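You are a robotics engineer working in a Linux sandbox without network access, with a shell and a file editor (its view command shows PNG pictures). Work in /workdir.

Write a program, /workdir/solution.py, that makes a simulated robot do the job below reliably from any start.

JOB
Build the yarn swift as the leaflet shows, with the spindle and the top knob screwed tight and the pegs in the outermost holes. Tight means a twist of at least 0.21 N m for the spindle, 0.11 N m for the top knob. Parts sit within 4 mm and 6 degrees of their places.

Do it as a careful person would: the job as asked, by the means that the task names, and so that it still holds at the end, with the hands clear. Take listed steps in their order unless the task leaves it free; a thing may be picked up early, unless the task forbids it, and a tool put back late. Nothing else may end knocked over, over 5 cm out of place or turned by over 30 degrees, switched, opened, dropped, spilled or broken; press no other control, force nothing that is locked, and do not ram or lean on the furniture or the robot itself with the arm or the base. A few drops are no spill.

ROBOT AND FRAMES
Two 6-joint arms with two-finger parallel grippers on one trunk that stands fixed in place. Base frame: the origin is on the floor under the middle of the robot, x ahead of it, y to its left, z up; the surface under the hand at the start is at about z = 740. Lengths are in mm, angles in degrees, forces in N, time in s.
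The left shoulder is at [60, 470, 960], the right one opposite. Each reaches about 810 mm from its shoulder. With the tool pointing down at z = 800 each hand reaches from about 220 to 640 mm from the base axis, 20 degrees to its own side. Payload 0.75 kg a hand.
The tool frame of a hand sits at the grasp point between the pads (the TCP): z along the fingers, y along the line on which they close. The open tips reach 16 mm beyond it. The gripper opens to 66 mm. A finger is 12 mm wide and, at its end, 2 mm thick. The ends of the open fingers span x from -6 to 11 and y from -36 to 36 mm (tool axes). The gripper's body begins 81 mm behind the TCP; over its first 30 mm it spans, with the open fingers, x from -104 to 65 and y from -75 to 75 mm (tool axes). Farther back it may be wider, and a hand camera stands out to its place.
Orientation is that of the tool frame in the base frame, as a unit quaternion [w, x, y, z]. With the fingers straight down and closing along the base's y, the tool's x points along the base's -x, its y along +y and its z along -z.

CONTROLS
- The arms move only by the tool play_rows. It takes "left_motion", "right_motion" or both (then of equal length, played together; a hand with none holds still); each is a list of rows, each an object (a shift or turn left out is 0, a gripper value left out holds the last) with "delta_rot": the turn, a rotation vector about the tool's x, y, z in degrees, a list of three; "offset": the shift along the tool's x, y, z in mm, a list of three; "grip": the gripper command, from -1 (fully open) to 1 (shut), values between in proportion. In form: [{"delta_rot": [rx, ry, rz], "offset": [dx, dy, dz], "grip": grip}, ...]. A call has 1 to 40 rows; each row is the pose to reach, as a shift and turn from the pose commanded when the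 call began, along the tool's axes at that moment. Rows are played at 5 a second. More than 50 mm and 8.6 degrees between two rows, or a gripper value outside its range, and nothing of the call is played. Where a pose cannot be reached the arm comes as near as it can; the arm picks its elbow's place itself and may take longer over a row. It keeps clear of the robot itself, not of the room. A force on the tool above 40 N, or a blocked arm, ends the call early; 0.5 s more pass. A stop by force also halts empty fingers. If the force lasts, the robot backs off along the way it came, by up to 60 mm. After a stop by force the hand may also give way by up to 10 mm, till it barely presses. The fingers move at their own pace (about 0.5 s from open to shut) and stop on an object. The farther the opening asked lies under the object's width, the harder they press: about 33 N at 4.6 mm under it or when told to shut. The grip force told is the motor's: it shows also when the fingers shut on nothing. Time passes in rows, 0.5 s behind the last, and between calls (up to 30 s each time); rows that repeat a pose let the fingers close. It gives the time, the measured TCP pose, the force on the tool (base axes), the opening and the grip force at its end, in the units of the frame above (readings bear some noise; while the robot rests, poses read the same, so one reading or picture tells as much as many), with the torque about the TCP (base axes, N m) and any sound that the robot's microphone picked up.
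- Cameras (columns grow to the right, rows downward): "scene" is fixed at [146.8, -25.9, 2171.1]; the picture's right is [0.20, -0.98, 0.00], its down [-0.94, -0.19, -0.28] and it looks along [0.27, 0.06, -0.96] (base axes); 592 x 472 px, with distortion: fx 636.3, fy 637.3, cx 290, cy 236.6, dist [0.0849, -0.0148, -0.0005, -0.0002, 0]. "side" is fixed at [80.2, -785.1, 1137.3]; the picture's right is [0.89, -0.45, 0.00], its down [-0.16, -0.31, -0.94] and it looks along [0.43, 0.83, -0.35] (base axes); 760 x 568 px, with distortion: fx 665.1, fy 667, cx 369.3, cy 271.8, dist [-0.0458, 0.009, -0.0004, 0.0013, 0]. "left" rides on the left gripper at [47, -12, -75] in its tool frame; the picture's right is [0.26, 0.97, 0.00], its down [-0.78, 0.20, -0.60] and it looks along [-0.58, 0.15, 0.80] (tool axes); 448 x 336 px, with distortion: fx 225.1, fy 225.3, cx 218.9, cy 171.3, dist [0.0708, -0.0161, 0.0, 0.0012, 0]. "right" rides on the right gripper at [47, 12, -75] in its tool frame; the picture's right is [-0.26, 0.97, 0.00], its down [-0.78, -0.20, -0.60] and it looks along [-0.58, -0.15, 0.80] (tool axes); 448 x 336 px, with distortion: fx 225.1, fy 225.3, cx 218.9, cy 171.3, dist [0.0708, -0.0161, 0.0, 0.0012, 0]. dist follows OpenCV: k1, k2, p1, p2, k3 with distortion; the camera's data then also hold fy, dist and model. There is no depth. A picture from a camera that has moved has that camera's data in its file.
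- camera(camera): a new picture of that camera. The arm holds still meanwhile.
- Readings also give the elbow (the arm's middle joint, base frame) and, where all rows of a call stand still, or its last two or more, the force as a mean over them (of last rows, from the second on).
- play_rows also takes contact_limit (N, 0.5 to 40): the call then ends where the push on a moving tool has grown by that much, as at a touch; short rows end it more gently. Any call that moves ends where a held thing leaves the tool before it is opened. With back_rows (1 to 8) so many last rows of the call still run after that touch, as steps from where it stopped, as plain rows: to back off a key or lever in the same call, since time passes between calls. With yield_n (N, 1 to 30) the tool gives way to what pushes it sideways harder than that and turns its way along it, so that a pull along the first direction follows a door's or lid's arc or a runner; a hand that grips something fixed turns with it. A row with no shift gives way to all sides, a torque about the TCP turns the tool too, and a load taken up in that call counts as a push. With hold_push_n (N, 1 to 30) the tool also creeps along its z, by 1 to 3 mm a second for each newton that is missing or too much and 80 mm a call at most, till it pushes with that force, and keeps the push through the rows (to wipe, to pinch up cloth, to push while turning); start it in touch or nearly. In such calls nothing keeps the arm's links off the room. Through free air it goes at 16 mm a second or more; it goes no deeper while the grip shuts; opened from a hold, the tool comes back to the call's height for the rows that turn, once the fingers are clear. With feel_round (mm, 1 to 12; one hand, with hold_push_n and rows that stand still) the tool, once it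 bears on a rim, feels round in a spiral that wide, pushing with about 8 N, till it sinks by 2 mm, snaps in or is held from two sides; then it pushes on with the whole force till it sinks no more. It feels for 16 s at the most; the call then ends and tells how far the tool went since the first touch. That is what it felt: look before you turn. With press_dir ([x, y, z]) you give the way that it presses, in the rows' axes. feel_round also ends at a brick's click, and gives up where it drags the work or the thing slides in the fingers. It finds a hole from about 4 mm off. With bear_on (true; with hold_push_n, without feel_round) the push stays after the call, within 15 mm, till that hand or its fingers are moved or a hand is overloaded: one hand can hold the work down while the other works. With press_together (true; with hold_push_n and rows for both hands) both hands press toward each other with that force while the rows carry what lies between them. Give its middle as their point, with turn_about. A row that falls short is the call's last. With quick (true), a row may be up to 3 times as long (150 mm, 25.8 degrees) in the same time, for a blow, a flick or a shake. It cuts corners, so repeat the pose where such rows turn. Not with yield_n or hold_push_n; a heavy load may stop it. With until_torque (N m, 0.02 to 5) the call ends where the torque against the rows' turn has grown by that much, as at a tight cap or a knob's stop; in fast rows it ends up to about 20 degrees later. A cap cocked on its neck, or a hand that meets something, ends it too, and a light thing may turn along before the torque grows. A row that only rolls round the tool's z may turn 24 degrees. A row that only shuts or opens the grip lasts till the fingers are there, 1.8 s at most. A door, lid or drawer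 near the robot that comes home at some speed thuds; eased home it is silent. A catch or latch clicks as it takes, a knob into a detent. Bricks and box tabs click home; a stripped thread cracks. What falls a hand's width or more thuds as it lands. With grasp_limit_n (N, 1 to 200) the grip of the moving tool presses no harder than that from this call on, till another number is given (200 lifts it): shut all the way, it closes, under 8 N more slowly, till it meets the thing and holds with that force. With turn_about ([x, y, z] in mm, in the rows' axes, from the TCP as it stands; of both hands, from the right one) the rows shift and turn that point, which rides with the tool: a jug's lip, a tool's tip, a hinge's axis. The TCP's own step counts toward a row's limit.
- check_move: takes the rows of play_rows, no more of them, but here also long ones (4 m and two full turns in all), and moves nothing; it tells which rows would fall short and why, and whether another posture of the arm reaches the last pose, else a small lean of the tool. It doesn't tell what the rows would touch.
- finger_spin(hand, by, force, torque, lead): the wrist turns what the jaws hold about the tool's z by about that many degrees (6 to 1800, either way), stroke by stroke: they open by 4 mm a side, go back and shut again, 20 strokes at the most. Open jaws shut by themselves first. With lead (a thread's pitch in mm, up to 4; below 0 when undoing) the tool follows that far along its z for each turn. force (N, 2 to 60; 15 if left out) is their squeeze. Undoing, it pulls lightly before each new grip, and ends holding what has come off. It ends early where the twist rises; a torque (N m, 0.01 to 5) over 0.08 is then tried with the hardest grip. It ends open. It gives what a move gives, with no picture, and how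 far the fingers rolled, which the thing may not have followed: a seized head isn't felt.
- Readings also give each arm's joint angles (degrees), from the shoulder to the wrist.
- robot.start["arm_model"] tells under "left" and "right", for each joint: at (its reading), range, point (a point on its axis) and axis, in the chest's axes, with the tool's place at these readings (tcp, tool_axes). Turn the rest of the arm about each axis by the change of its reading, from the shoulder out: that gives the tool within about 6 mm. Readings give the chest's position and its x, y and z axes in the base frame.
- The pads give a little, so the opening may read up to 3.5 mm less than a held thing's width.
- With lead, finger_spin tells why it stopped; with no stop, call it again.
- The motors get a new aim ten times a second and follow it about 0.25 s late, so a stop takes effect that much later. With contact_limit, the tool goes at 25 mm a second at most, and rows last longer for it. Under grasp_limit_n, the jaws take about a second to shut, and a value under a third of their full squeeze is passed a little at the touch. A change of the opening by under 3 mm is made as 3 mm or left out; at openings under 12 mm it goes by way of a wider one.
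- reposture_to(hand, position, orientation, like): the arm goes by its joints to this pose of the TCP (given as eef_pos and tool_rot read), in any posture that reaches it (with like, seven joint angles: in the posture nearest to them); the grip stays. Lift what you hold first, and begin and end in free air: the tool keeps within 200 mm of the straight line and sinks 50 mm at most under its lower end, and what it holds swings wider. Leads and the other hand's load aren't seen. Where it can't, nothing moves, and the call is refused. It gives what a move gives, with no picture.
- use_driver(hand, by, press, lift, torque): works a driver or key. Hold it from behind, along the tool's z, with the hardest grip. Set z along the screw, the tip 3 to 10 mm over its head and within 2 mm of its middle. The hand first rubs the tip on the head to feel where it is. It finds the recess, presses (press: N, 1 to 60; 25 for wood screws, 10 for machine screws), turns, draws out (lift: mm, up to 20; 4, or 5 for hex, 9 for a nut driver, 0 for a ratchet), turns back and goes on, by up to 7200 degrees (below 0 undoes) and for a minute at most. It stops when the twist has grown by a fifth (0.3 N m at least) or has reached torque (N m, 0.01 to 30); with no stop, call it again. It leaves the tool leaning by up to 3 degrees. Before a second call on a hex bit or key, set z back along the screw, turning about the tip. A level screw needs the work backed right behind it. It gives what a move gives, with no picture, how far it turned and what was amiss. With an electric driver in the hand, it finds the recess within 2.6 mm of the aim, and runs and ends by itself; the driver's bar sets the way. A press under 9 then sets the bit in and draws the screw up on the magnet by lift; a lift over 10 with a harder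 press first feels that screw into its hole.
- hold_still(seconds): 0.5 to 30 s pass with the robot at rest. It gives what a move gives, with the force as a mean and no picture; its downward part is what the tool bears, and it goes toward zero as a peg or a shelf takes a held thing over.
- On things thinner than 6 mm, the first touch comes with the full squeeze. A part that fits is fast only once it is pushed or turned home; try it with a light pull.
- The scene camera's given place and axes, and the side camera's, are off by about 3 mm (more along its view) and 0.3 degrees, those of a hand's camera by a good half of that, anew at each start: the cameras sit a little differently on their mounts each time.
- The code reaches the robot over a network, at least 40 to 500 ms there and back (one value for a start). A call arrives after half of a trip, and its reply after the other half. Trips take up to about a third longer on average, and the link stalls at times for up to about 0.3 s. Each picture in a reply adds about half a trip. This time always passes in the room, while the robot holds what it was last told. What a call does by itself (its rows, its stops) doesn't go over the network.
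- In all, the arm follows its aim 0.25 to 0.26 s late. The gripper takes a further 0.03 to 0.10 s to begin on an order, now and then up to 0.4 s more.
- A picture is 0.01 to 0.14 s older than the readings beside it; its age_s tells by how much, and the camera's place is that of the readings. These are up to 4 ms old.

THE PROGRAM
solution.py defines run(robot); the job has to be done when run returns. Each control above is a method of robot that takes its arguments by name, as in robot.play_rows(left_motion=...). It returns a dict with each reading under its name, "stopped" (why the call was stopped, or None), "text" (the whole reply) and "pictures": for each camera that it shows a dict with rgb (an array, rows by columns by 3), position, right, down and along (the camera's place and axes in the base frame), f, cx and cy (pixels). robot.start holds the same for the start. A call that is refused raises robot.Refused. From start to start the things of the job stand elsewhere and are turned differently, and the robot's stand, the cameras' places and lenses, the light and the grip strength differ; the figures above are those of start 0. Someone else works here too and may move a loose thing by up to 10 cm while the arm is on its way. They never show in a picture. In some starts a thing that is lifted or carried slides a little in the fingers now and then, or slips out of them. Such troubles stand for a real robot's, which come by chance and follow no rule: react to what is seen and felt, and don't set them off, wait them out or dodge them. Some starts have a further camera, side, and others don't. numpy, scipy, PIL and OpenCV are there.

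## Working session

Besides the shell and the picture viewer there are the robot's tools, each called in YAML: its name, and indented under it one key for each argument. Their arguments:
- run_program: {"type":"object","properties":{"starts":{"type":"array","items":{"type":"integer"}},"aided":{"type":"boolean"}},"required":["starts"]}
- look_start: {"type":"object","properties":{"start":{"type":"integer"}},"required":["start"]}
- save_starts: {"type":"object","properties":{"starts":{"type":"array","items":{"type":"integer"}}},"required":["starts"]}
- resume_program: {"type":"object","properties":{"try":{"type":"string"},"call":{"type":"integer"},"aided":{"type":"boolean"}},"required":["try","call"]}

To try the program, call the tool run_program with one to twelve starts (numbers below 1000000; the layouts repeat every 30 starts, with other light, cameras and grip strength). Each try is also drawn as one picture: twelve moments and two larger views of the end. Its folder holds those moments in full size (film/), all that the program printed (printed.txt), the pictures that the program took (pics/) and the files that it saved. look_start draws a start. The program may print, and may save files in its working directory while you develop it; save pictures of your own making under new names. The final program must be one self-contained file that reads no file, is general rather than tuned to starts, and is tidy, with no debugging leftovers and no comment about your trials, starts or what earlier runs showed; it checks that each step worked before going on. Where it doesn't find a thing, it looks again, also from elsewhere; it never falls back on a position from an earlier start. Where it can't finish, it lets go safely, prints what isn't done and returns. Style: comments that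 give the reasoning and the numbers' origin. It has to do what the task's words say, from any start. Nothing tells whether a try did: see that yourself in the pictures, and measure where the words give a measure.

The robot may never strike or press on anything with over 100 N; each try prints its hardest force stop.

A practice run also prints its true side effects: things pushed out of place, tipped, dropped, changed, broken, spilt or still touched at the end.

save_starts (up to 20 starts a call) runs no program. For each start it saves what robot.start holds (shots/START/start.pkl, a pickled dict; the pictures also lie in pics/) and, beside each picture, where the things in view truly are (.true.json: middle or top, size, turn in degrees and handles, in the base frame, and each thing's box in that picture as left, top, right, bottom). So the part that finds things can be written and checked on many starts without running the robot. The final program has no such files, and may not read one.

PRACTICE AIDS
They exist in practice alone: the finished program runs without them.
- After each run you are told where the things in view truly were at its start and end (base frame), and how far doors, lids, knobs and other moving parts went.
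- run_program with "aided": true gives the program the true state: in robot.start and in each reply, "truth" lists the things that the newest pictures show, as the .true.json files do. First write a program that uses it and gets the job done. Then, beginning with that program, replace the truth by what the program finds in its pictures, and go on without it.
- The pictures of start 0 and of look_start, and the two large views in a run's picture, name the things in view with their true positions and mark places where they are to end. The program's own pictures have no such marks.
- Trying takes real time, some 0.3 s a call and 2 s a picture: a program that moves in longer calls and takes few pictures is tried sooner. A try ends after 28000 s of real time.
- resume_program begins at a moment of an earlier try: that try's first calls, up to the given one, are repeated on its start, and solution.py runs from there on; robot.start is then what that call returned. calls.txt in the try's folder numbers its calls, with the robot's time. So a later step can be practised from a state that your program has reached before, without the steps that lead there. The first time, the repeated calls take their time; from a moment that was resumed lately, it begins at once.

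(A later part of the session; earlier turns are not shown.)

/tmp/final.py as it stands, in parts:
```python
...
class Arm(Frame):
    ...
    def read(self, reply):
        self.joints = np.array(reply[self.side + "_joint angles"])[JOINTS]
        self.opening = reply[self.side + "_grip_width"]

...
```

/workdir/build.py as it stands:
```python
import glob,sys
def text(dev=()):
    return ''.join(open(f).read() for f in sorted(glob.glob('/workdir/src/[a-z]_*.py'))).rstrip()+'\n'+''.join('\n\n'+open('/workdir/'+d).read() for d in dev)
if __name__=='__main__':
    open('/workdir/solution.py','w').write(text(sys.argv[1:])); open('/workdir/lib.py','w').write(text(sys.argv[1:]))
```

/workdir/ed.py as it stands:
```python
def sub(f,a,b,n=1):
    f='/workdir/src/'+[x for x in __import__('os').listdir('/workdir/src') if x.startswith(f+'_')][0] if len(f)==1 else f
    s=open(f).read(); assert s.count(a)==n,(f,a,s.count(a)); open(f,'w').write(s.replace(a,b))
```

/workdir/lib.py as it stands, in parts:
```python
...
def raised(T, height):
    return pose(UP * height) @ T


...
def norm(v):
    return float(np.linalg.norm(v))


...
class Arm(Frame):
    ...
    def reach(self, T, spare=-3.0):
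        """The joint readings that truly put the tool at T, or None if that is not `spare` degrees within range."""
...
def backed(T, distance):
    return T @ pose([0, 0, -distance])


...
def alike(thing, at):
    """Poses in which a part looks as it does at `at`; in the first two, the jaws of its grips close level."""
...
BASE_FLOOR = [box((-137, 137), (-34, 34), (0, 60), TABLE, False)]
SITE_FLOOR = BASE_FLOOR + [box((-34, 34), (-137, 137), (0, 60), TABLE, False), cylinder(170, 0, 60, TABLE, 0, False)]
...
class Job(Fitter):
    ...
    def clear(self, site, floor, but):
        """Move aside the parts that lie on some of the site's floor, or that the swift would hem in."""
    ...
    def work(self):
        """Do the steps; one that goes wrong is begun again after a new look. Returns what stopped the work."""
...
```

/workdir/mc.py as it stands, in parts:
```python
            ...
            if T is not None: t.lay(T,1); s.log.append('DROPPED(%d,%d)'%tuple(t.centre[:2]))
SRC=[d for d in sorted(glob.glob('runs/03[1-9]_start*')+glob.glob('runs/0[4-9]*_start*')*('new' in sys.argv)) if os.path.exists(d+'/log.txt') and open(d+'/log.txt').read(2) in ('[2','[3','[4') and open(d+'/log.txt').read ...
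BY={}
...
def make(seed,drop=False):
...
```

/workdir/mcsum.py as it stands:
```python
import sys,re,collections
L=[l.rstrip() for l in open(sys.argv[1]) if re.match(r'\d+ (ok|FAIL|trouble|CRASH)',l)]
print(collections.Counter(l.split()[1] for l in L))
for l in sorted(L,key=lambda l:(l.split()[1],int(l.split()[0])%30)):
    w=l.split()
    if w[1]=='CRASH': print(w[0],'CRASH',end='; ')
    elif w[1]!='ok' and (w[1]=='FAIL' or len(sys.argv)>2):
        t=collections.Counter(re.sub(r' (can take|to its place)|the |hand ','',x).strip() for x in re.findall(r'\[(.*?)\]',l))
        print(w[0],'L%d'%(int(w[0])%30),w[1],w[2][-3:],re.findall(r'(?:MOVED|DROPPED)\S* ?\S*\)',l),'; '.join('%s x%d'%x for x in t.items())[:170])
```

```bash
cd /workdir; for d in runs/03[3-6]_start* runs/040_start*; do [ -f $d/log.txt ] && grep -HE "TROUBLE|nudged \[\(" $d/log.txt | grep -E "otherwise|not as it was|nudged" | head -3 | sed 's#runs/##; s#/log.txt##' | cut -c1-150; done | head -50
```

```text
033_start30:[245 499] TROUBLE spacer the spacer is not as it was
033_start32:[204 346] nudged [('light arm', array([-4.49,  0.25, -0.  ]))] blank []
033_start32:[296 591] nudged [('light arm', array([-3.86,  0.71, -0.  ]))] blank []
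033_start32:[343 663] nudged [('light arm', array([-3.45, -0.24, -0.  ]))] blank []
033_start40:[28 75] TROUBLE base bar the knob is not as it was
033_start41:[27 86] TROUBLE base bar the base bar is not as it was
033_start41:[235 515] TROUBLE spacer the spacer is not as it was
033_start43:[28 79] TROUBLE base bar the base bar is not as it was
033_start43:[33 89] nudged [('base bar', array([ 1.25, -4.05, -0.  ]))] blank []
033_start43:[35 99] TROUBLE base bar the base bar is not as it was
033_start52:[110 244] TROUBLE spindle the spindle is not as it was
033_start52:[117 258] TROUBLE spindle the spindle is not as it was
033_start52:[124 273] TROUBLE spindle the spindle is not as it was
034_start62:[57 141] TROUBLE base bar the base bar lies otherwise than was planned for
034_start62:[62 153] nudged [('base bar', array([-8.07,  4.88, -0.  ]))] blank []
034_start77:[22 65] nudged [('dark arm', array([ 4.58,  0.14, -0.  ]))] blank []
034_start77:[55 118] TROUBLE foot bar the foot bar lies otherwise than was planned for
034_start77:[93 170] nudged [('dark arm', array([ 3.66, -0.02, -0.  ]))] blank []
034_start78:[96 198] TROUBLE base bar the base bar is not as it was
034_start78:[109 227] TROUBLE base bar the base bar lies otherwise than was planned for
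034_start78:[116 242] TROUBLE base bar the base bar is not as it was
034_start82:[68 151] TROUBLE foot bar the foot bar lies otherwise than was planned for
036_start111:[265 562] TROUBLE washer the washer lies otherwise than was planned for
036_start112:[515 940] TROUBLE washer the washer is not as it was
036_start113:[102 178] TROUBLE spindle the spindle is not as it was
036_start113:[109 195] TROUBLE spindle the spindle lies otherwise than was planned for
036_start113:[116 208] TROUBLE spindle the spindle is not as it was
036_start118:[50 108] TROUBLE base bar the spacer is not as it was
040_start132:[66 171] TROUBLE foot bar the foot bar lies otherwise than was planned for 
040_start134:[83 168] TROUBLE spindle the spindle lies otherwise than was planned for 
040_start134:[294 588] nudged [('base bar', array([ -2.76, -15.65,  -0.  ]))] blank ['dark arm']
040_start135:[110 213] TROUBLE foot bar the foot bar lies otherwise than was planned for 
040_start139:[49 117] nudged [('knob', array([ 1.08, -3.03, -0.  ]))] blank []
```

```bash
cd /workdir; export OMP_NUM_THREADS=1 OPENBLAS_NUM_THREADS=1; pkill -f mc.py; python3 mcsum.py mc/c11a.txt all; cp -r src src_run040; cat > /tmp/e.py <<'E'
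from ed import sub
sub('g','''        aims = T, raised(T, self.rise), backed(T, 60)
''','''        aims = T, raised(T, self.rise), backed(T, self.back)
''')
sub('g','''        self.copies, self.rated, self.care = alike(thing, at), {}, 3 if fine else 1
''','''        self.copies, self.rated = alike(thing, at), {}
        self.care, self.back = (3, 45) if fine else (1, 60)
''')
sub('g','''        if spare < -3 or Bodies''','''        if spare < -0.8 or Bodies''')
sub('g','''        if spare < 8 and any(arm.reach(aim, -0.8) is None for aim in aims):     # here the arm's small errors count
''','''        if spare < 10 and any(arm.reach(aim, -2) is None for aim in aims):      # here the arm's small errors count
''')
sub('j','for z in (40, 170)]]','for z in (40, 180)]]')
E
PYTHONPATH=. python3 /tmp/e.py; python3 build.py dev_log.py; python3 mc.py 102,112,103,50,62,302, 0 | cut -c1-300; (nohup python3 mc.py 30 270 new > mc/c11b.txt 2>&1 &)
```

```text
Counter({'ok': 135, 'FAIL': 2, 'trouble': 1, 'CRASH': 1})
145 CRASH; 102 L12 FAIL 12 ['MOVED washer(482,-261)'] knob no can take knob x1
112 L22 FAIL t52 [] knob no can take knob x1
122 L2 trouble t62 ['MOVED washer(284,129)'] light no clear way for left x1
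102 ok 12 23s 1798 base:l12 >(420,30) foot:l0 spindle:l52 MOVED washer(482,-261) spacer:l0 washer:r33 dark:r11 light:l0 washer:r12 knob:l11 >(405,195) knob:l0 peg:r0 peg:r18 swing-60 peg:r0 swing-90 peg:r0
112 ok 3_start52 31s 2181 peg:r12 washer:r23 >(505,-75) peg:r12 base:l19* >(525,140) foot:l0 spindle:l46* spacer:l12 washer:r12 >(445,15) washer:l12 dark:l34 light:l12 washer:r0 >(340,-30) washer:l12 knob:l0 peg:r11 swing-90 peg:r11 swing-90 peg:r11 swing-75 peg:r19
103 ok 2_start13 32s 2062 base:l11 >(450,80) foot:l0 MOVED dark(244,-259) spindle:l43* spacer:l0 washer:r11 >(315,-70) washer:l12 dark:r0 >(465,-280) dark:r33 light:l0 swing15 washer:r0 >(315,-70) washer:l12 knob:l23 >(570,245) knob:l0 peg:r11 peg:r12 swing-105 peg:r0 swing-90 peg:r0
50 ok _start110 25s 2080 washer:l0 >(305,170) spacer:l45 >(590,455) base:l24 >(490,215) foot:l0 spindle:l46* spacer:l0 washer:l11 dark:r0 >(305,-25) dark:l0 swing15 light:l0 washer:r23 >(350,65) washer:l0 knob:l0 peg:l12 peg:l24* swing-45 peg:r23* swing-90 peg:r23*
62 ok 3_start32 38s 2276 washer:l0 >(350,5) DRAG washer:l0 >(320,65) base:r0 >(335,-55) base:l11 >(425,150) spacer:l0 >(530,245) foot:l0 spindle:l46* spacer:l11 washer:l12 dark:r0 >(305,-100) dark:l11 light:l0 swing-30 washer:l11 knob:r12 >(335,35) knob:l0 peg:r19 swing135 peg:r0 swing90 peg:r0
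302 ok 4_start62 37s 2434 washer:l0 >(335,95) DRAG washer:l0 >(335,20) base:r11 >(425,20) base:l11 >(430,160) spacer:l0 >(530,260) foot:l0 spindle:l46* spacer:l11 washer:l0 dark:r0 >(305,-145) dark:l23 swing60 light:l0 swing15 washer:l0 knob:r12 >(305,-10) knob:l0 peg:r12 swing45 peg:r12 swing90 peg
```

```bash
cd /workdir; cat src/a_geometry.py | head -120; cat final.py
```

```text
"""Builds the yarn swift: base bar, foot bar, spindle, spacer, washer, two arms, washer, top knob and four pegs.

The arms' readings are several degrees off, so nothing is placed by them alone. Each part is a model of a few
solids, whose edges are fitted to the pictures; one Kalman filter holds the poses of all parts and cameras
and the errors of both arms. The scene camera finds the parts, and a hand camera measures each before it is
taken, in the jaws, and on its seat. Grips, the building site and changes of grip are planned on the models.
Before each step the table is looked over again, and a step that has gone wrong is begun anew.
"""
import collections
import contextlib
import functools
import itertools
import math

import cv2
import numpy as np
from scipy.spatial import ConvexHull
from scipy.spatial.transform import Rotation

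# Lengths are in mm, angles in degrees, poses are 4 x 4 matrices in the base frame.

# ---------------------------------------------------------------- geometry

UP = np.array([0.0, 0.0, 1.0])
inverse = np.linalg.inv


def rot(vector):
    return cv2.Rodrigues(np.radians(np.asarray(vector, float)))[0]


def rotvec(matrix):
    return np.degrees(Rotation.from_matrix(matrix).as_rotvec())


def pose(place=(0, 0, 0), axes=np.eye(3)):
    result = np.eye(4)
    result[:3, :3], result[:3, 3] = axes, place
    return result


def spin(angle):
    return pose(axes=rot([0, 0, angle]))


def apply(T, points):
    return np.asarray(points, float) @ T[:3, :3].T + T[:3, 3]


def raised(T, height):
    return pose(UP * height) @ T


def nudge(T, step, about):
    """T shifted by step[:3] and turned by the rotation vector step[3:] about a point."""
    turn = rot(step[3:])
    return pose(about + step[:3] - turn @ about, turn) @ T


def unit(v):
    return v / np.linalg.norm(v, axis=-1, keepdims=True)


def norm(v):
    return float(np.linalg.norm(v))


def first(option):
    return option[0]


def apart(A, B):
    return norm(A[:3, 3] - B[:3, 3]), norm(rotvec(A[:3, :3].T @ B[:3, :3]))


def between(A, B, share):
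    return pose(A[:3, 3] + share * (B[:3, 3] - A[:3, 3]), A[:3, :3] @ rot(share * rotvec(A[:3, :3].T @ B[:3, :3])))


def heading(v):
    return math.degrees(math.atan2(v[1], v[0]))


def bearing(angle):
    return rot([0, 0, angle])[:, 0]


def wrap(angle, period=360):
    return (angle + period / 2) % period - period / 2


def tilt(T):
    return math.degrees(math.acos(np.clip(T[2, 2], -1, 1)))


TABLE, DARK, LIGHT, WHITE, BLACK, BLUE, BRASS, STEEL, HOLE, ROBOT = range(10)


class Solid:
    """A convex body of one material. One that is not `traced` only hides and obstructs."""
    ripple = 0.0                       # how far its true outline waves in and out

    def __init__(self, corners, material, traced=True):
        corners = np.array(corners, float)
        self.corners = corners[ConvexHull(corners).vertices]
        self.material, self.traced = material, traced
        hull = ConvexHull(self.corners)
        planes, face = np.unique(np.round(hull.equations, 5) + 0.0, axis=0, return_inverse=True)
        face = face.ravel()
        self.normals, self.offsets = planes[:, :3], planes[:, 3]
        # Each edge: its two corners and the two faces that meet in it.
        self.edges = np.array([(tri[k - 1], tri[k - 2], face[i], face[near[k]])
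                               for i, (tri, near) in enumerate(zip(hull.simplices, hull.neighbors))
                               for k in range(3) if face[i] < face[near[k]]])
        self.mid = (self.corners.min(0) + self.corners.max(0)) / 2
        self.radius = np.linalg.norm(self.corners - self.mid, axis=1).max()


def box(xs, ys, zs, material, traced=True):
    return Solid(list(itertools.product(xs, ys, zs)), material, traced)
"""Writes the finished solution.py: the sources without their logging, and checks it for unused and unknown names."""
import ast,re,builtins,build,sys
lines=[l for l in build.text().split('\n') if not re.match(r'\s*(LOG|SHOW|SAVE)\(',l) and not l.endswith('# DEV')]
text='\n'.join(lines); tree=ast.parse(text)
open(sys.argv[1] if len(sys.argv)>1 else '/workdir/solution.py','w').write(text)
loads={n.id for n in ast.walk(tree) if isinstance(n,ast.Name) and isinstance(n.ctx,ast.Load)}
attrs={n.attr for n in ast.walk(tree) if isinstance(n,ast.Attribute) and isinstance(n.ctx,ast.Load)}
stores={n.id for n in ast.walk(tree) if isinstance(n,ast.Name) and not isinstance(n.ctx,ast.Load)}
defs={n.name for n in ast.walk(tree) if isinstance(n,(ast.FunctionDef,ast.ClassDef))}
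args={n.arg for n in ast.walk(tree) if isinstance(n,ast.arg)}|{n.name for n in ast.walk(tree) if isinstance(n,ast.ExceptHandler)}
imps={(a.asname or a.name) for n in ast.walk(tree) if isinstance(n,(ast.Import,ast.ImportFrom)) for a in n.names}
print('unknown',loads-stores-defs-args-imps-set(dir(builtins)))
print('unused',{d for d in stores|defs|imps if d not in loads|attrs and not d.startswith('_')})
print('unused attrs',{n.attr for n in ast.walk(tree) if isinstance(n,ast.Attribute) and isinstance(n.ctx,ast.Store)}-attrs)
for f in ast.walk(tree):
    if isinstance(f,ast.FunctionDef):
        names=[n for n in ast.walk(f) if isinstance(n,ast.Name)]
        un=({n.id for n in names if isinstance(n.ctx,ast.Store)}|{a.arg for a in f.args.args}|{h.name for h in ast.walk(f) if isinstance(h,ast.ExceptHandler) and h.name})-{n.id for n in names if isinstance(n.ctx,ast.Load)}-{'_','self'}
        if un: print(f.name,un)
print(len(lines),'lines; long:',[(i+1,len(l)) for i,l in enumerate(lines) if len(l)>125])
```

```bash
cd /workdir; python3 final.py /tmp/tidy.py; cat src/c_world.py; sed -n 1,275p src/f_survey.py
```

```text
unknown set()
unused {'run'}
unused attrs set()
2511 lines; long: []
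# ---------------------------------------------------------------- what is known

class Belief:
    """One Kalman filter over every uncertain pose: parts, cameras and the arms' own errors."""

    def __init__(self):
        self.cov, self.frames = np.zeros((0, 0)), []

    def enter(self, frame, sigma):
        n = len(self.cov)
        self.cov = np.pad(self.cov, (0, len(sigma)))
        frame.belief, frame.slot = self, slice(n, n + len(sigma))
        self.frames.append(frame)
        frame.forget(sigma)

    def fit(self, view, things, screens, reaches, sought=(), search=0):
        """Lay the things' outlines on the picture's edges and update all frames by what that takes.

        The `sought` things are first looked for up to `search` px away. Each thing learns how much of
        its outline should show (`expected`), how much of that was found within 1.3 px (`seen`), and
        whether it is a bar whose crosswise edges are missing (`blank`), as they are where it has slid along itself.
        """
        # Blur and shade bias a thing's edges all alike: in this picture it may seem 0.3 px shifted or swollen.
        n, m = len(self.cov), len(self.cov) + 3 * len(things)
        prior = np.eye(m) / 0.3 ** 2
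        prior[:n, :n] = np.linalg.inv(self.cov + 1e-8 * np.eye(n))
        total, trusted = np.zeros(m), np.ones(len(things))
        for thing in things:
            thing.seen, thing.expected, thing.blank = 0.0, 0.0, False
        for reach in ([None] if search else []) + list(reaches):
            outline = Outline(view, things, screens)
            if not len(outline.owner):
                return
            if reach is None:
                weight = np.array([thing in sought for thing in things])[outline.owner]
                offset = outline.normals @ outline.best_shift(view, weight, search)[0]
            else:
                offset, weight = outline.measure(view, reach)
            rows, camera = np.zeros((len(offset), m)), view.camera.twists()
            for i in set(outline.owner):
                k = outline.owner == i
                rows[k, :n] = outline.lever[k] @ (things[i].twists() - camera)
                rows[k, n + 3 * i:n + 3 * i + 3] = np.c_[outline.normals[k], outline.inner[k] != HOLE]
            # Neighbouring points err alike, so each counts as if good to 1 px; strays are weighted down.
            weight, step = weight * outline.share, np.zeros(m)
            for scale in (1.0, 0.5, 0.3, 0.2):
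                miss = offset - rows @ step
                spread = max(0.6, scale * (reach or 100)) + outline.ripple
                w = weight * trusted[outline.owner] / (1 + (miss / spread) ** 2) ** 2
                information = prior + rows.T @ (rows * w[:, None])
                step = np.linalg.solve(information, rows.T @ (w * offset) - prior @ total)
            total[:n] += step[:n]
            for frame in self.frames:
                frame.correct(step[frame.slot])
            close = weight * (np.abs(offset - rows @ step) < 1.3 + outline.ripple)
            due = close + (outline.share - close) * outline.sure
            for i, thing in enumerate(things):
                k = outline.owner == i
                across = k & (np.abs(unit(outline.lever[:, :3]) @ thing.pose[:3, 0]) > 0.2)
                thing.seen, thing.expected = close[k].sum(), due[k].sum()
                thing.blank = thing.kind in BARS and close[across].sum() < 0.3 * (due[across].sum() - 3)
                if reach and reach <= 5 and thing.support < 0.25:
                    trusted[i] = 0         # it is not where it was thought to be and must not pull the rest
        cov = np.linalg.inv(information)[:n, :n]
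        self.cov = (cov + cov.T) / 2

    def save(self):
        return self.cov.copy(), [(frame, frame.parent, frame.state.copy(), frame.known) for frame in self.frames]

    def restore(self, saved):
        self.cov = saved[0].copy()
        for frame, parent, state, known in saved[1]:
            frame.parent, frame.state, frame.known = parent, state.copy(), known


class Frame:
    """A pose relative to a parent frame; its errors are shifts and turns along the parent's axes."""
    mid, known = np.zeros(3), False

    def __init__(self, belief, parent, state, sigma):
        self.parent, self.state = parent, state
        belief.enter(self, sigma)

    @property
    def pose(self):
        return self.parent.pose @ self.state if self.parent else self.state

    @property
    def place(self):
        return self.pose[:3, 3]

    @property
    def centre(self):
        return apply(self.pose, self.mid)

    def forget(self, sigma):
        self.belief.cov[self.slot] = self.belief.cov[:, self.slot] = 0
        self.doubt(sigma)

    def doubt(self, sigma):
        self.belief.cov[self.slot, self.slot] += np.diag(np.square(sigma))

    def loosen(self, step, about):
        """More doubt about one motion: a shift and a turn about a point, along the parent's axes."""
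        step = np.r_[step[:3] + np.cross(np.radians(step[3:]), apply(self.state, self.mid) - about), step[3:]]
        self.belief.cov[self.slot, self.slot] += np.outer(step, step)

    def attach(self, parent, world_pose, sigma):
        self.parent, self.state = parent, inverse(parent.pose) @ world_pose if parent else world_pose
        self.forget(sigma)

    def correct(self, step):
        self.state = nudge(self.state, step, apply(self.state, self.mid))

    def twists(self):
        """The twist about the base frame's origin that each error in the filter gives this frame."""
        result = self.parent.twists() if self.parent else np.zeros((6, len(self.belief.cov)))
        axes = self.parent.pose[:3, :3].T if self.parent else np.eye(3)
        result[:, self.slot] = np.hstack([shifts(axes), turns(axes, self.centre)])
        return result


def shifts(axes):
    return np.vstack([np.transpose(axes), np.zeros((3, len(axes)))])


def turns(axes, points):
    return np.vstack([np.radians(np.cross(points, axes)).T, np.transpose(axes)])


class Thing(Frame):
    def __init__(self, belief, kind):
        super().__init__(belief, None, np.eye(4), np.zeros(6))
        self.kind, self.solids = kind, SHAPES[kind]
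        corners = np.vstack([s.corners for s in self.solids])
        self.mid = (corners.min(0) + corners.max(0)) / 2
        self.reach = np.linalg.norm(corners - self.mid, axis=1).max()
        self.seen, self.expected, self.blank = 0.0, 0.0, False
        self.seat, self.seated, self.tight, self.touched = None, False, False, False
        self.missed_at = []                # where a close look did not show it

    @property
    def support(self):
        return self.seen / (self.expected + 1e-9)

    @property
    def root(self):
        return self.parent.root if isinstance(self.parent, Thing) else self

    def items(self, at=None):
        T = self.pose if at is None else at
        return [(solid, T) for solid in self.solids]

    def lay(self, world_pose, doubt):
        """It rests on the table, its place good to `doubt` mm; on its side it may also tip a little."""
        tip = 0.02 if abs(world_pose[2, 2]) > 0.9 else 1.5
        self.attach(None, world_pose, [doubt, doubt, 0.05 + tip / 3, tip, tip, min(math.degrees(doubt / self.reach), 10)])
        self.known = True


# ---------------------------------------------------------------- finding the parts

def resting(kind, turn):
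    """A shape turned by a rotation vector and set down with its middle over the origin."""
    corners = np.vstack([solid.corners for solid in SHAPES[kind]]) @ rot(turn).T
    return pose(-(corners.min(0) + corners.max(0) * [1, 1, 0]) / [2, 2, 1], rot(turn))


# How each kind may rest, the usual way first, and after how many degrees of yaw it looks the same again.
ATTITUDES = {kind: [(STILL, 180)] for kind in BARS + ("peg block",)}
ATTITUDES.update({"spindle block": [(STILL, 90)], "washer": [(STILL, 1)],
                  "knob": [(STILL, 1), (resting("knob", [0, 90, 0]), 360), (resting("knob", [0, 180, 0]), 1)],
                  "spacer": [(STILL, 1), (resting("spacer", [0, 90, 0]), 180)],
                  "spindle": [(resting("spindle", [0, 90, 0]), 360)], "peg": [(resting("peg", [0, 88, 0]), 360)]})
TALL_TILE, SUNK_TILE = (box((-45, 45), (-45, 45), zs, TABLE, False) for zs in ((0, 190), (-60, -50)))
PEG_PLAY = [0.4, 0.4, 0.1, 0.5, 0.5, 0]        # how well a peg's place in its hole is known
# Views from a hand high over the table: the arm's swing toward the middle, the distance out, the hand's
# turn and its lean. They differ enough to tell the arm's errors apart.
OUTLOOKS = ((35, 300, 0, 0), (50, 380, 55, 0), (60, 450, -65, 0), (40, 470, 130, 10),
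            (20, 350, 45, -15), (65, 340, -20, 15), (45, 400, 0, -20))


def support(things):
    """The share of some things' outlines that the last fit found; a few points alone prove nothing."""
    return sum(thing.seen for thing in things) / max(8, sum(thing.expected for thing in things))


class Table(Cell):
    """The cell with its parts, and the ways to find them."""

    def __init__(self, robot):
        super().__init__(robot)
        # Large things come first: what is found hides its place from the later searches.
        kinds = ("peg block", "spindle block", "light arm", "dark arm", "foot bar", "base bar",
                 "spindle", "washer", "washer", "spacer", "knob", "peg", "peg", "peg", "peg")
        self.things = [Thing(self.belief, kind) for kind in kinds]
        self.part = {thing.kind: thing for thing in self.things}
        self.washers, self.pegs = ([t for t in self.things if t.kind == kind] for kind in ("washer", "peg"))
        self.base, self.dark = self.part["base bar"], self.part["dark arm"]
        self.low = self.high = None

    def family(self, thing):
        """A thing and all that is set on it."""
        return [thing] + [kin for t in self.things if t.parent is thing for kin in self.family(t)]

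    def hidden(self, view, but=()):
        return self.screens(view) + [item for thing in self.known() if thing not in but for item in thing.items()]

    def measure_table(self, view):
        """The extent of the green top, as far as the picture shows it."""
        plan = Plan(view, (100, -1000), (1200, 1000), self.screens(view), 5)
        green, seen = plan.layer(is_green(view.colour) * view.chance([TABLE], [WHITE, BLACK]), 0)
        # Its edges run along the base's axes: a row or column of the plan is on it if a sixth of it is green.
        # Far to the sides, a lawn seen through a window may be green too.
        ahead = np.abs(plan.cells[0, :, 1]) < 550
        rows = np.nonzero((green.sum(1) > seen.sum(1) / 6 + 3) & (green @ ahead > 5))[0]
        columns = np.nonzero(green[rows].sum(0) > seen[rows].sum(0) / 6 + 3)[0]
        if not len(rows) or not len(columns):
            raise Trouble("the table is not seen")
        self.low, self.high = plan.cells[rows[0], columns[0]], plan.cells[rows[-1], columns[-1]]

    def find_leaflets(self, view):
        """A leaflet is a large white patch; the long side of it that faces the robot is its lower edge."""
        self.leaflets = []
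        plan = Plan(view, self.low, self.high, self.hidden(view), 3)
        for patch in plan.patches(view.chance([WHITE, LIGHT], [TABLE]), 110 ** 2, 5):
            corners = cv2.approxPolyDP(cv2.convexHull(patch), 8, True)[:, 0].astype(float)
            sides = [sorted(side, key=lambda p: p[1]) for side in zip(corners, np.roll(corners, 1, 0))]
            sides = [(a, b) for a, b in sides if b[1] - a[1] > max(60, 2 * abs(b[0] - a[0]))]
            if sides:
                a, b = min(sides, key=lambda side: side[0][0] + side[1][0] - 0.5 * norm(side[1] - side[0]))
                wedge = Solid([(x, y, z) for x, z in LEAFLET for y in (-12, norm(b - a) + 12)], WHITE, False)
                self.leaflets.append((wedge, pose([*a, TABLE_Z]) @ spin(heading(b - a) - 90)))

    def find_clutter(self, view):
        """Whatever else is on the table. One picture tells no height: anything but a small ring counts as tall."""
        plan, self.clutter = Plan(view, self.low + 8, self.high - 8, self.hidden(view), 3), []
        for patch in plan.patches(view.chance([DARK, LIGHT, WHITE, BRASS, BLUE], [TABLE, BLACK]), 22 ** 2):
            size = cv2.minAreaRect(patch)[1]
            if min(size) > 15:
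                height = 190 if max(size) > 52 else 20
                corners = [(x, y, TABLE_Z + z) for x, y in cv2.boxPoints(cv2.minAreaRect(patch)) for z in (0, height)]
                self.clutter.append((Solid(corners, TABLE, False), STILL))
        # So does what lies outside the picture. Only beside a part may a hand pass over it; even there, a tile
        # under the table's top keeps the floor from being used.
        plan = Plan(view, self.low, self.high + 60, [], 60)
        parts = Bodies([item for thing in self.known() for item in thing.items()])
        for x, y in plan.cells[plan.layer(view.grey, 0)[1] < 0.5]:
            at = pose([x, y, TABLE_Z])
            if min(norm(at[:3, 3] - arm.shoulder) for arm in self.arms) < 850:
                self.clutter.append((TALL_TILE if Bodies([(TALL_TILE, at)]).gap(parts, 90) == 90 else SUNK_TILE, at))

    def suppose(self, thing, T):
        """Take a thing, with all that is set on it, to rest at T within 10 mm. The pegs come in their block."""
        thing.lay(T, 10)
        if thing.kind == "peg block":
            for peg, x in zip(self.pegs, BLOCK_PEGS):
                if peg.parent is thing:
                    peg.attach(thing, T @ pose([x, 0, 8]), PEG_PLAY)
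        for kin in self.family(thing):
            kin.known = True

    def find(self, view, thing, attitudes, low=-np.inf, high=np.inf):
        """Search a picture for a thing, by its colour and then its edges, wherever no known thing is."""
        low, high = np.maximum(low, self.low), np.minimum(high, self.high)
        screens = self.hidden(view, self.family(thing))
        plan = Plan(view, low, high, screens, 4.0 if thing.reach > 90 else 2.0)
        best, saved = (0.22, None), self.belief.save()
        notes = []  # DEV
        # A fixed camera shows a thing in so few pixels that chance edges fit nearly half of its outline, and
        # an unusual attitude often as well as the true one. What has misled once is less readily believed.
        far = view.camera in self.cameras.values()
        for rest, period in attitudes:
            # From above, an upright knob's head hides its boss.
            for score, T in plan.search(thing.solids[thing.kind == "knob" and rest is STILL:], rest, period, 3):
                if score > best[0]:
                    self.suppose(thing, T)
                    self.belief.fit(view, self.family(thing), screens, (6, 4, 3, 3))
                    misled = sum(norm(thing.centre - place) < 25 for place in thing.missed_at)
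                    odds = 0.6 ** (rest is not attitudes[0][0]) * 0.5 ** misled if far else 1
                    if thing.support > 0.4 + 0.1 * far and not thing.blank:
                        best = max(best, (odds * score * thing.support, self.belief.save()), key=first)
                    notes.append((round(float(score), 2), round(float(thing.support), 2), thing.place[:2].round()))  # DEV
                    self.belief.restore(saved)
        LOG("find", thing.kind, bool(best[1]), notes)
        if best[1]:
            self.belief.restore(best[1])
        return thing.known

    def shown(self, view):
        """The known things of which a picture may show something."""
        camera = inverse(view.camera.pose)
        corner = math.atan(norm(view.size / 2 / view.focal)) + 0.1

        def in_view(thing):
            mid = apply(camera, thing.centre)
            return norm(mid) < thing.reach or math.acos(mid[2] / norm(mid)) < corner + math.asin(thing.reach / norm(mid))

        return [thing for thing in self.known() if in_view(thing)]

    def explain(self, view, groups, guesses=(), search=0, enough=0.6):
        """Fit a picture so that it shows each group of things; returns the least support, or 0 with nothing changed.

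        The fit starts from the belief and then from each guess (frames and their states) till it shows
        `enough` of every group's outline. With `search`, the first group may be so many pixels off.
        """
        screens, saved, best = self.screens(view), self.belief.save(), (-np.inf, 0, None)
        for guess in [{}, *guesses]:
            for frame, state in guess.items():
                frame.state = state
            things = list(dict.fromkeys(self.shown(view) + sum(groups, [])))
            self.belief.fit(view, things, screens, (7, 5, 3, 3), groups[0], search)
            least = min(map(support, groups))
            # A lone bar's long edges fit anywhere along it.
            if any(len(group) == 1 and group[0].blank for group in groups):
                least = 0
            LOG("explain", [(g[0].kind, round(sum(t.seen for t in g)), round(sum(t.expected for t in g)), "blank" * int(g[0].blank)) for g in groups])
            # A guess has to do clearly better than the belief.
            evidence = sum(thing.seen - 0.3 * thing.expected for group in groups for thing in group) - 5 * bool(guess)
            best = max(best, (evidence, least * (least > 0.4), self.belief.save()), key=first)
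            self.belief.restore(saved)
            if best[1] >= enough:
                break
        self.belief.restore(best[2] if best[1] else saved)
        SHOW(view, things, screens)
        return best[1]

    def outlooks(self, arm):
        """Pictures of the table from a hand, one after another."""
        inward = -np.sign(arm.shoulder[1])
        self.park(self.other(arm))
        for swing, out, turn, lean in OUTLOOKS:
            place = arm.shoulder + bearing(inward * swing) * out + UP * 50
            self.travel(arm, tool_pose(place, inward * (swing + turn), lean), FULL_OPENING)
            yield self.view(arm.side)

    def calibrate(self, arm):
        """Learn an arm's errors from its camera's pictures of the things that the scene camera has placed."""
        good = 0
        for view in self.outlooks(arm):
            things, screens, saved = self.shown(view), self.screens(view), self.belief.save()
            # Six degrees of error are 24 px, and a roll moves the picture's corners as much again.
            for roll in (0, -4, 4) if good == 0 else (0,):
                arm.state[5] += roll
                self.belief.fit(view, things, screens, (14, 10, 7, 5, 3, 3), things, 36 if good < 2 else 16)
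                LOG("calibrate", arm.side, roll, round(sum(t.seen for t in things)), round(sum(t.expected for t in things)), arm.state[:9])
                if sum(thing.seen for thing in things) > 40 and support(things) > 0.55:
                    good += 1
                    break
                self.belief.restore(saved)
            SHOW(view, things, screens)
            if good == 4:
                break
        if good < 2:
            raise Trouble("the %s hand's camera does not show the parts as expected" % arm.side)

    def overview(self):
        for arm in self.arms:
            self.park(arm)
        return self.view("scene")

    def survey(self):
        view = self.overview()
        self.measure_table(view)
        for peg in self.pegs:
            peg.parent = self.part["peg block"]
        for thing in self.things:
            if thing.kind == "spindle":
                self.find_leaflets(view)       # before the small parts, which its figures could pass for
            if not thing.known and not thing.parent:
                self.find(view, thing, ATTITUDES[thing.kind][:1])
        self.find_clutter(view)
        SHOW(view, self.known(), self.screens(view))
        for arm in (self.right, self.left):
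            self.calibrate(arm)

    def lose(self, thing):
        """A thing is not where it was thought to be."""
        thing.attach(None, thing.pose, np.zeros(6))
        thing.seated = thing.seated and len(self.family(thing)) > 1
        thing.tight = False
        for kin in self.family(thing):
            kin.known = False

    def upper_cross(self):
        """The bars that show best where the swift's axis is, the lower of them first."""
        return [t for t in self.family(self.dark if self.dark.seated else self.base) if t.kind in BARS]

    def turned(self, frame, most, step):
        """Guesses in which a frame is turned about its own axis, the smallest turns first."""
        return [{frame: frame.state @ spin(sign * a)} for a in range(step, most + 1, step) for sign in (1, -1)]

    def leanings(self, peg):
        """Guesses in which a peg leans by the 5 degrees that the play in the block's holes allows."""
        middle = apply(peg.state, UP * 11)
        upright = pose(middle - UP * 11) @ spin(heading(peg.state[:, 0]))
        return [{peg: nudge(upright, np.r_[0, 0, 0, 5 * bearing(angle)], middle)} for angle in range(0, 360, 45)]

    def free_holes(self):
        """The poses that a peg would have in the empty holes of the block."""
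        block = self.part["peg block"]
        return [block.pose @ pose([x, 0, 8]) for x in BLOCK_PEGS
                if block.known and all(abs(peg.state[0, 3] - x) > 10 for peg in self.pegs if peg.parent is block)]

    def find_in_block(self, view, peg):
        for hole in self.free_holes():
            peg.attach(self.part["peg block"], hole, PEG_PLAY)
            peg.known = True
            if self.explain(view, [[peg]], self.leanings(peg)) > 0.6:
                return True
            self.lose(peg)
        return False

    def find_swift(self, view):
        """Follow the swift, which may have been pushed by up to 100 mm (50 px) and whose arms turn freely."""
        cross = self.upper_cross()
        self.base.doubt([60, 60, 0, 0, 0, 5])
        cross[0].doubt([0, 0, 0, 0, 0, 5])
        if not self.explain(view, [cross], self.turned(cross[0], 90, 6), 54):
            raise Trouble("the swift is not seen")
        if cross[0] is not self.base:
            feet = [self.base, self.part["foot bar"]]
            self.explain(view, [feet, cross], [{self.base: self.base.state @ spin(a), self.dark: spin(-a) @ self.dark.state}
                                               for a in sorted(range(-42, 43, 6), key=abs)])

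    def find_near(self, view, thing, distance):
        place, span = thing.centre[:2], thing.reach + distance
        on_table = (place + span > self.low + 20).all() and (place - span < self.high - 20).all()
        return on_table and self.find(view, thing, ATTITUDES[thing.kind], place - span, place + span)

    def refind(self, view, thing):
        """Search near where a thing last was, then everywhere."""
        return (thing.kind == "peg" and self.find_in_block(view, thing)
                or self.find_near(view, thing, 130) or self.find(view, thing, ATTITUDES[thing.kind]))
```

```bash
cd /workdir; while pgrep -f "mc.py 30 270" >/dev/null; do sleep 20; done; python3 mcsum.py mc/c11b.txt all
```

```text
Still running in the background as job /tmp/bash_jobs.1000/8f23edbfdc71 (pid 14423).
```

```bash
cd /workdir; python3 mcsum.py mc/c11b.txt all; pgrep -af "mc.py"
```

```text
Counter({'ok': 72, 'FAIL': 1})
102 L12 FAIL 132 ['MOVED knob(527,117)'] knob no can take knob x1
```

```bash
cd /workdir; export OMP_NUM_THREADS=1 OPENBLAS_NUM_THREADS=1; cat > /tmp/e.py <<'E'
from ed import sub
sub('j','''        if thing.kind == "foot bar":
            self.clear(self.base.pose, SITE_FLOOR, thing)
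''','''        if not self.dark.seated:
            self.clear(self.base.pose, SITE_FLOOR if thing.kind == "foot bar" else BASE_FLOOR, thing)
''')
E
PYTHONPATH=. python3 /tmp/e.py; pkill -f "mc.py 30 270"; sleep 1; python3 mcsum.py mc/c11b.txt all; python3 build.py dev_log.py; python3 mc.py 102,132, 0 new | cut -c1-400;  (nohup python3 mc.py 90 330 new > mc/c11c.txt 2>&1 &)
```

```text
Counter({'ok': 72, 'FAIL': 1})
102 L12 FAIL 132 ['MOVED knob(527,117)'] knob no can take knob x1
102 ok _start132 28s 1993 base:l12 >(445,90) washer:l34 >(520,265) foot:l0 spindle:l44 MOVED knob(527,117) knob:l0 >(565,325) spacer:l0 washer:l0 dark:r0 >(310,-110) dark:l24 swing-15 light:l0 washer:r34 knob:l0 peg:r0 swing-45 peg:r0 swing-90 peg:r0 swing-90 peg:r0
132 ok _start132 33s 2032 base:l12 >(445,90) MOVED spacer(508,237) washer:l24 >(415,235) foot:l0 spindle:l52 spacer:l0 washer:l0 dark:r0 >(310,-110) dark:l24 swing-15 light:l0 washer:r33 swing-45 knob:l12 >(400,235) knob:l0 peg:r0 swing45 peg:r0 swing90 peg:r0 swing90 peg:r0
```

```bash
cd /workdir; while [ $(grep -c . mc/c11c.txt) -lt 240 ] && pgrep -f "python3.13 mc.py" >/dev/null; do sleep 20; done; python3 mcsum.py mc/c11c.txt all
```

```text
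Still running in the background as job /tmp/bash_jobs.1000/2711cf185d06 (pid 14820).
```

```bash
cd /workdir; python3 mcsum.py mc/c11c.txt all
```

```text
Counter({'ok': 115, 'trouble': 1, 'CRASH': 1})
145 CRASH; 122 L2 trouble t62 ['MOVED washer(284,129)'] light no clear way for left x1
```

```bash
cd /workdir; export OMP_NUM_THREADS=1 OPENBLAS_NUM_THREADS=1; cat > t52.py <<'E'
import sys
import mc,lib
from lib import *
c,src=mc.make(int(sys.argv[1])); print(src,[t.kind for t in c.things if not t.known])
try: c.work()
except Exception as e: print(e)
print(' '.join(c.log)[:1500])
E
python3 t52.py 145 new why
```

```text
runs/036_start115 []
'NoneType' object has no attribute 'camera'
spacer:l0 >(530,310) base bar:l0 >(430,125) foot bar:l11 spindle:l38 spacer:l11 washer:l12 dark arm:r15* WORK FREE {from 8 load/deck at 231,-231,808 l16; to 22 load/light arm at 260,-108,804 l8; worst 5 load/deck at 230,-230,887 l16} [dark arm no clear way for the right hand ] <put_on>put_in>fetch>shift>set_down>set_down>travel>route>route> {from 8 load/deck at 231,-231,808 l16; to 21 hand/deck at 245,-187,804 l8; worst 5 load/deck at 230,-230,887 l16} [lib.Trouble: no clear way for the right hand

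During handling of the above exception, another exception occurred:

lib.Trouble: no clear way for the right hand] {from 8 load/deck at 231,-231,808 l16; to 21 hand/deck at 245,-187,804 l8; worst 5 load/deck at 230,-230,887 l16} [lib.Trouble: no clear way for the right hand

During handling of the above exception, another exception occurred:

lib.Trouble: no clear way for the right hand] {from 8 load/deck at 231,-231,808 l16; to 21 hand/deck at 245,-187,804 l8; worst 5 load/deck at 230,-230,887 l16} [lib.Trouble: no clear way for the right hand

During handling of the above exception, another exception occurred:

lib.Trouble: no clear way for the right hand]
```

```bash
cd /workdir; export OMP_NUM_THREADS=1 OPENBLAS_NUM_THREADS=1; cat > /tmp/e.py <<'E'
from ed import sub
sub('e','''            # Near its ends a path may come as close to things as the ends themselves do.
            need = np.min([0.7 * end + 0.15 * np.linalg.norm(places[1:] - place, axis=1)
''','''            # Near its ends, and plumb over them, a path may come about as close to things as the ends themselves do.
            need = np.min([0.7 * end + np.linalg.norm((places[1:] - place) * [0.15, 0.15, 0.05], axis=1)
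''')
E
PYTHONPATH=. python3 /tmp/e.py; pkill -f "mc.py 90 330"; sleep 1; python3 mcsum.py mc/c11c.txt all; python3 build.py dev_log.py; python3 mc.py 145,122, 0 new | cut -c1-400;  (nohup sh -c "python3 mc.py 300 360 drop new > mc/c11d.txt 2>&1; python3 mc.py 360 450 new > mc/c11e.txt 2>&1" >/dev/null 2>&1 &)
```

```text
Counter({'ok': 117, 'trouble': 1, 'CRASH': 1})
145 CRASH; 122 L2 trouble t62 ['MOVED washer(284,129)'] light no clear way for left x1
145 ok _start115 36s 2005 spacer:l0 >(530,310) base:l0 >(430,125) foot:l11 spindle:l38 spacer:l11 washer:l12 dark:r15* WORK FREE >(260,-80) dark:l12 light:l28* >(245,-50) light:l0 swing30 washer:l12 knob:l0 peg:r0 swing60 peg:r0 swing90 peg:r0 swing90 peg:r0
122 ok 4_start62 42s 2449 DRAG base:r0 >(350,5) base:l0 >(420,180) spacer:l0 >(545,335) foot:l0 spindle:l39* spacer:l11 washer:l0 dark:r0 >(290,-190) dark:r12 >(410,-10) dark:l12 MOVED washer(284,129) swing75 light:l16* >(590,200) light:l11 washer:l0 knob:r11 >(275,-25) knob:l0 peg:r11 swing-60 peg:r11 swing-90 peg:r11 swing-90 peg:r11
```

```bash
cd /workdir; for i in $(seq 28); do [ -s mc/c11e.txt ] && break; sleep 20; done; python3 mcsum.py mc/c11d.txt all
```

```text
Counter({'ok': 32, 'FAIL': 1})
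327 L27 FAIL t87 ['DROPPED(589,156)'] peg no can take peg x1
```

```bash
cd /workdir; for i in $(seq 28); do [ -s mc/c11e.txt ] && break; sleep 20; done; python3 mcsum.py mc/c11d.txt all
```

```text
Counter({'ok': 55, 'FAIL': 3, 'trouble': 2})
346 L16 FAIL 136 ['DROPPED(558,-5)'] peg no can take peg x1
354 L24 FAIL 114 ['DROPPED(617,-64)'] peg no can take peg x1
327 L27 FAIL t87 ['DROPPED(589,156)'] peg no can take peg x1
345 L15 trouble t75 ['MOVED spacer(612,330)', 'DROPPED(379,-26)'] base no clear way for right x1
359 L29 trouble 119 ['MOVED knob(438,-63)', 'DROPPED(476,-94)'] peg no clear way for right x1
```

```bash
cd /workdir; python3 final.py; cp solution.py final_v2.py; python3 -c "import ast;ast.parse(open('solution.py').read())"; grep -nE "LOG|SHOW\(|SAVE|DEV|open\(|pickle|truth\"|print\(" solution.py; md5sum solution.py
```

```text
unknown set()
unused {'run'}
unused attrs set()
2511 lines; long: []
1551:def footprint(items):
1576:        room = np.array([floor.room(places, footprint(thing.items(spin(yaw) @ rest))) for yaw in yaws])
2270:            outlines = [footprint([(solid, spin(yaw))]) for solid in SITE_FLOOR]
2508:        print("Stopped because %s. Not done: %s." % (trouble, ", ".join(steps) or "the last check"))
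2510:        print("The swift is built.")
4477529d14b7737520e646f15128b1d7  solution.py
```

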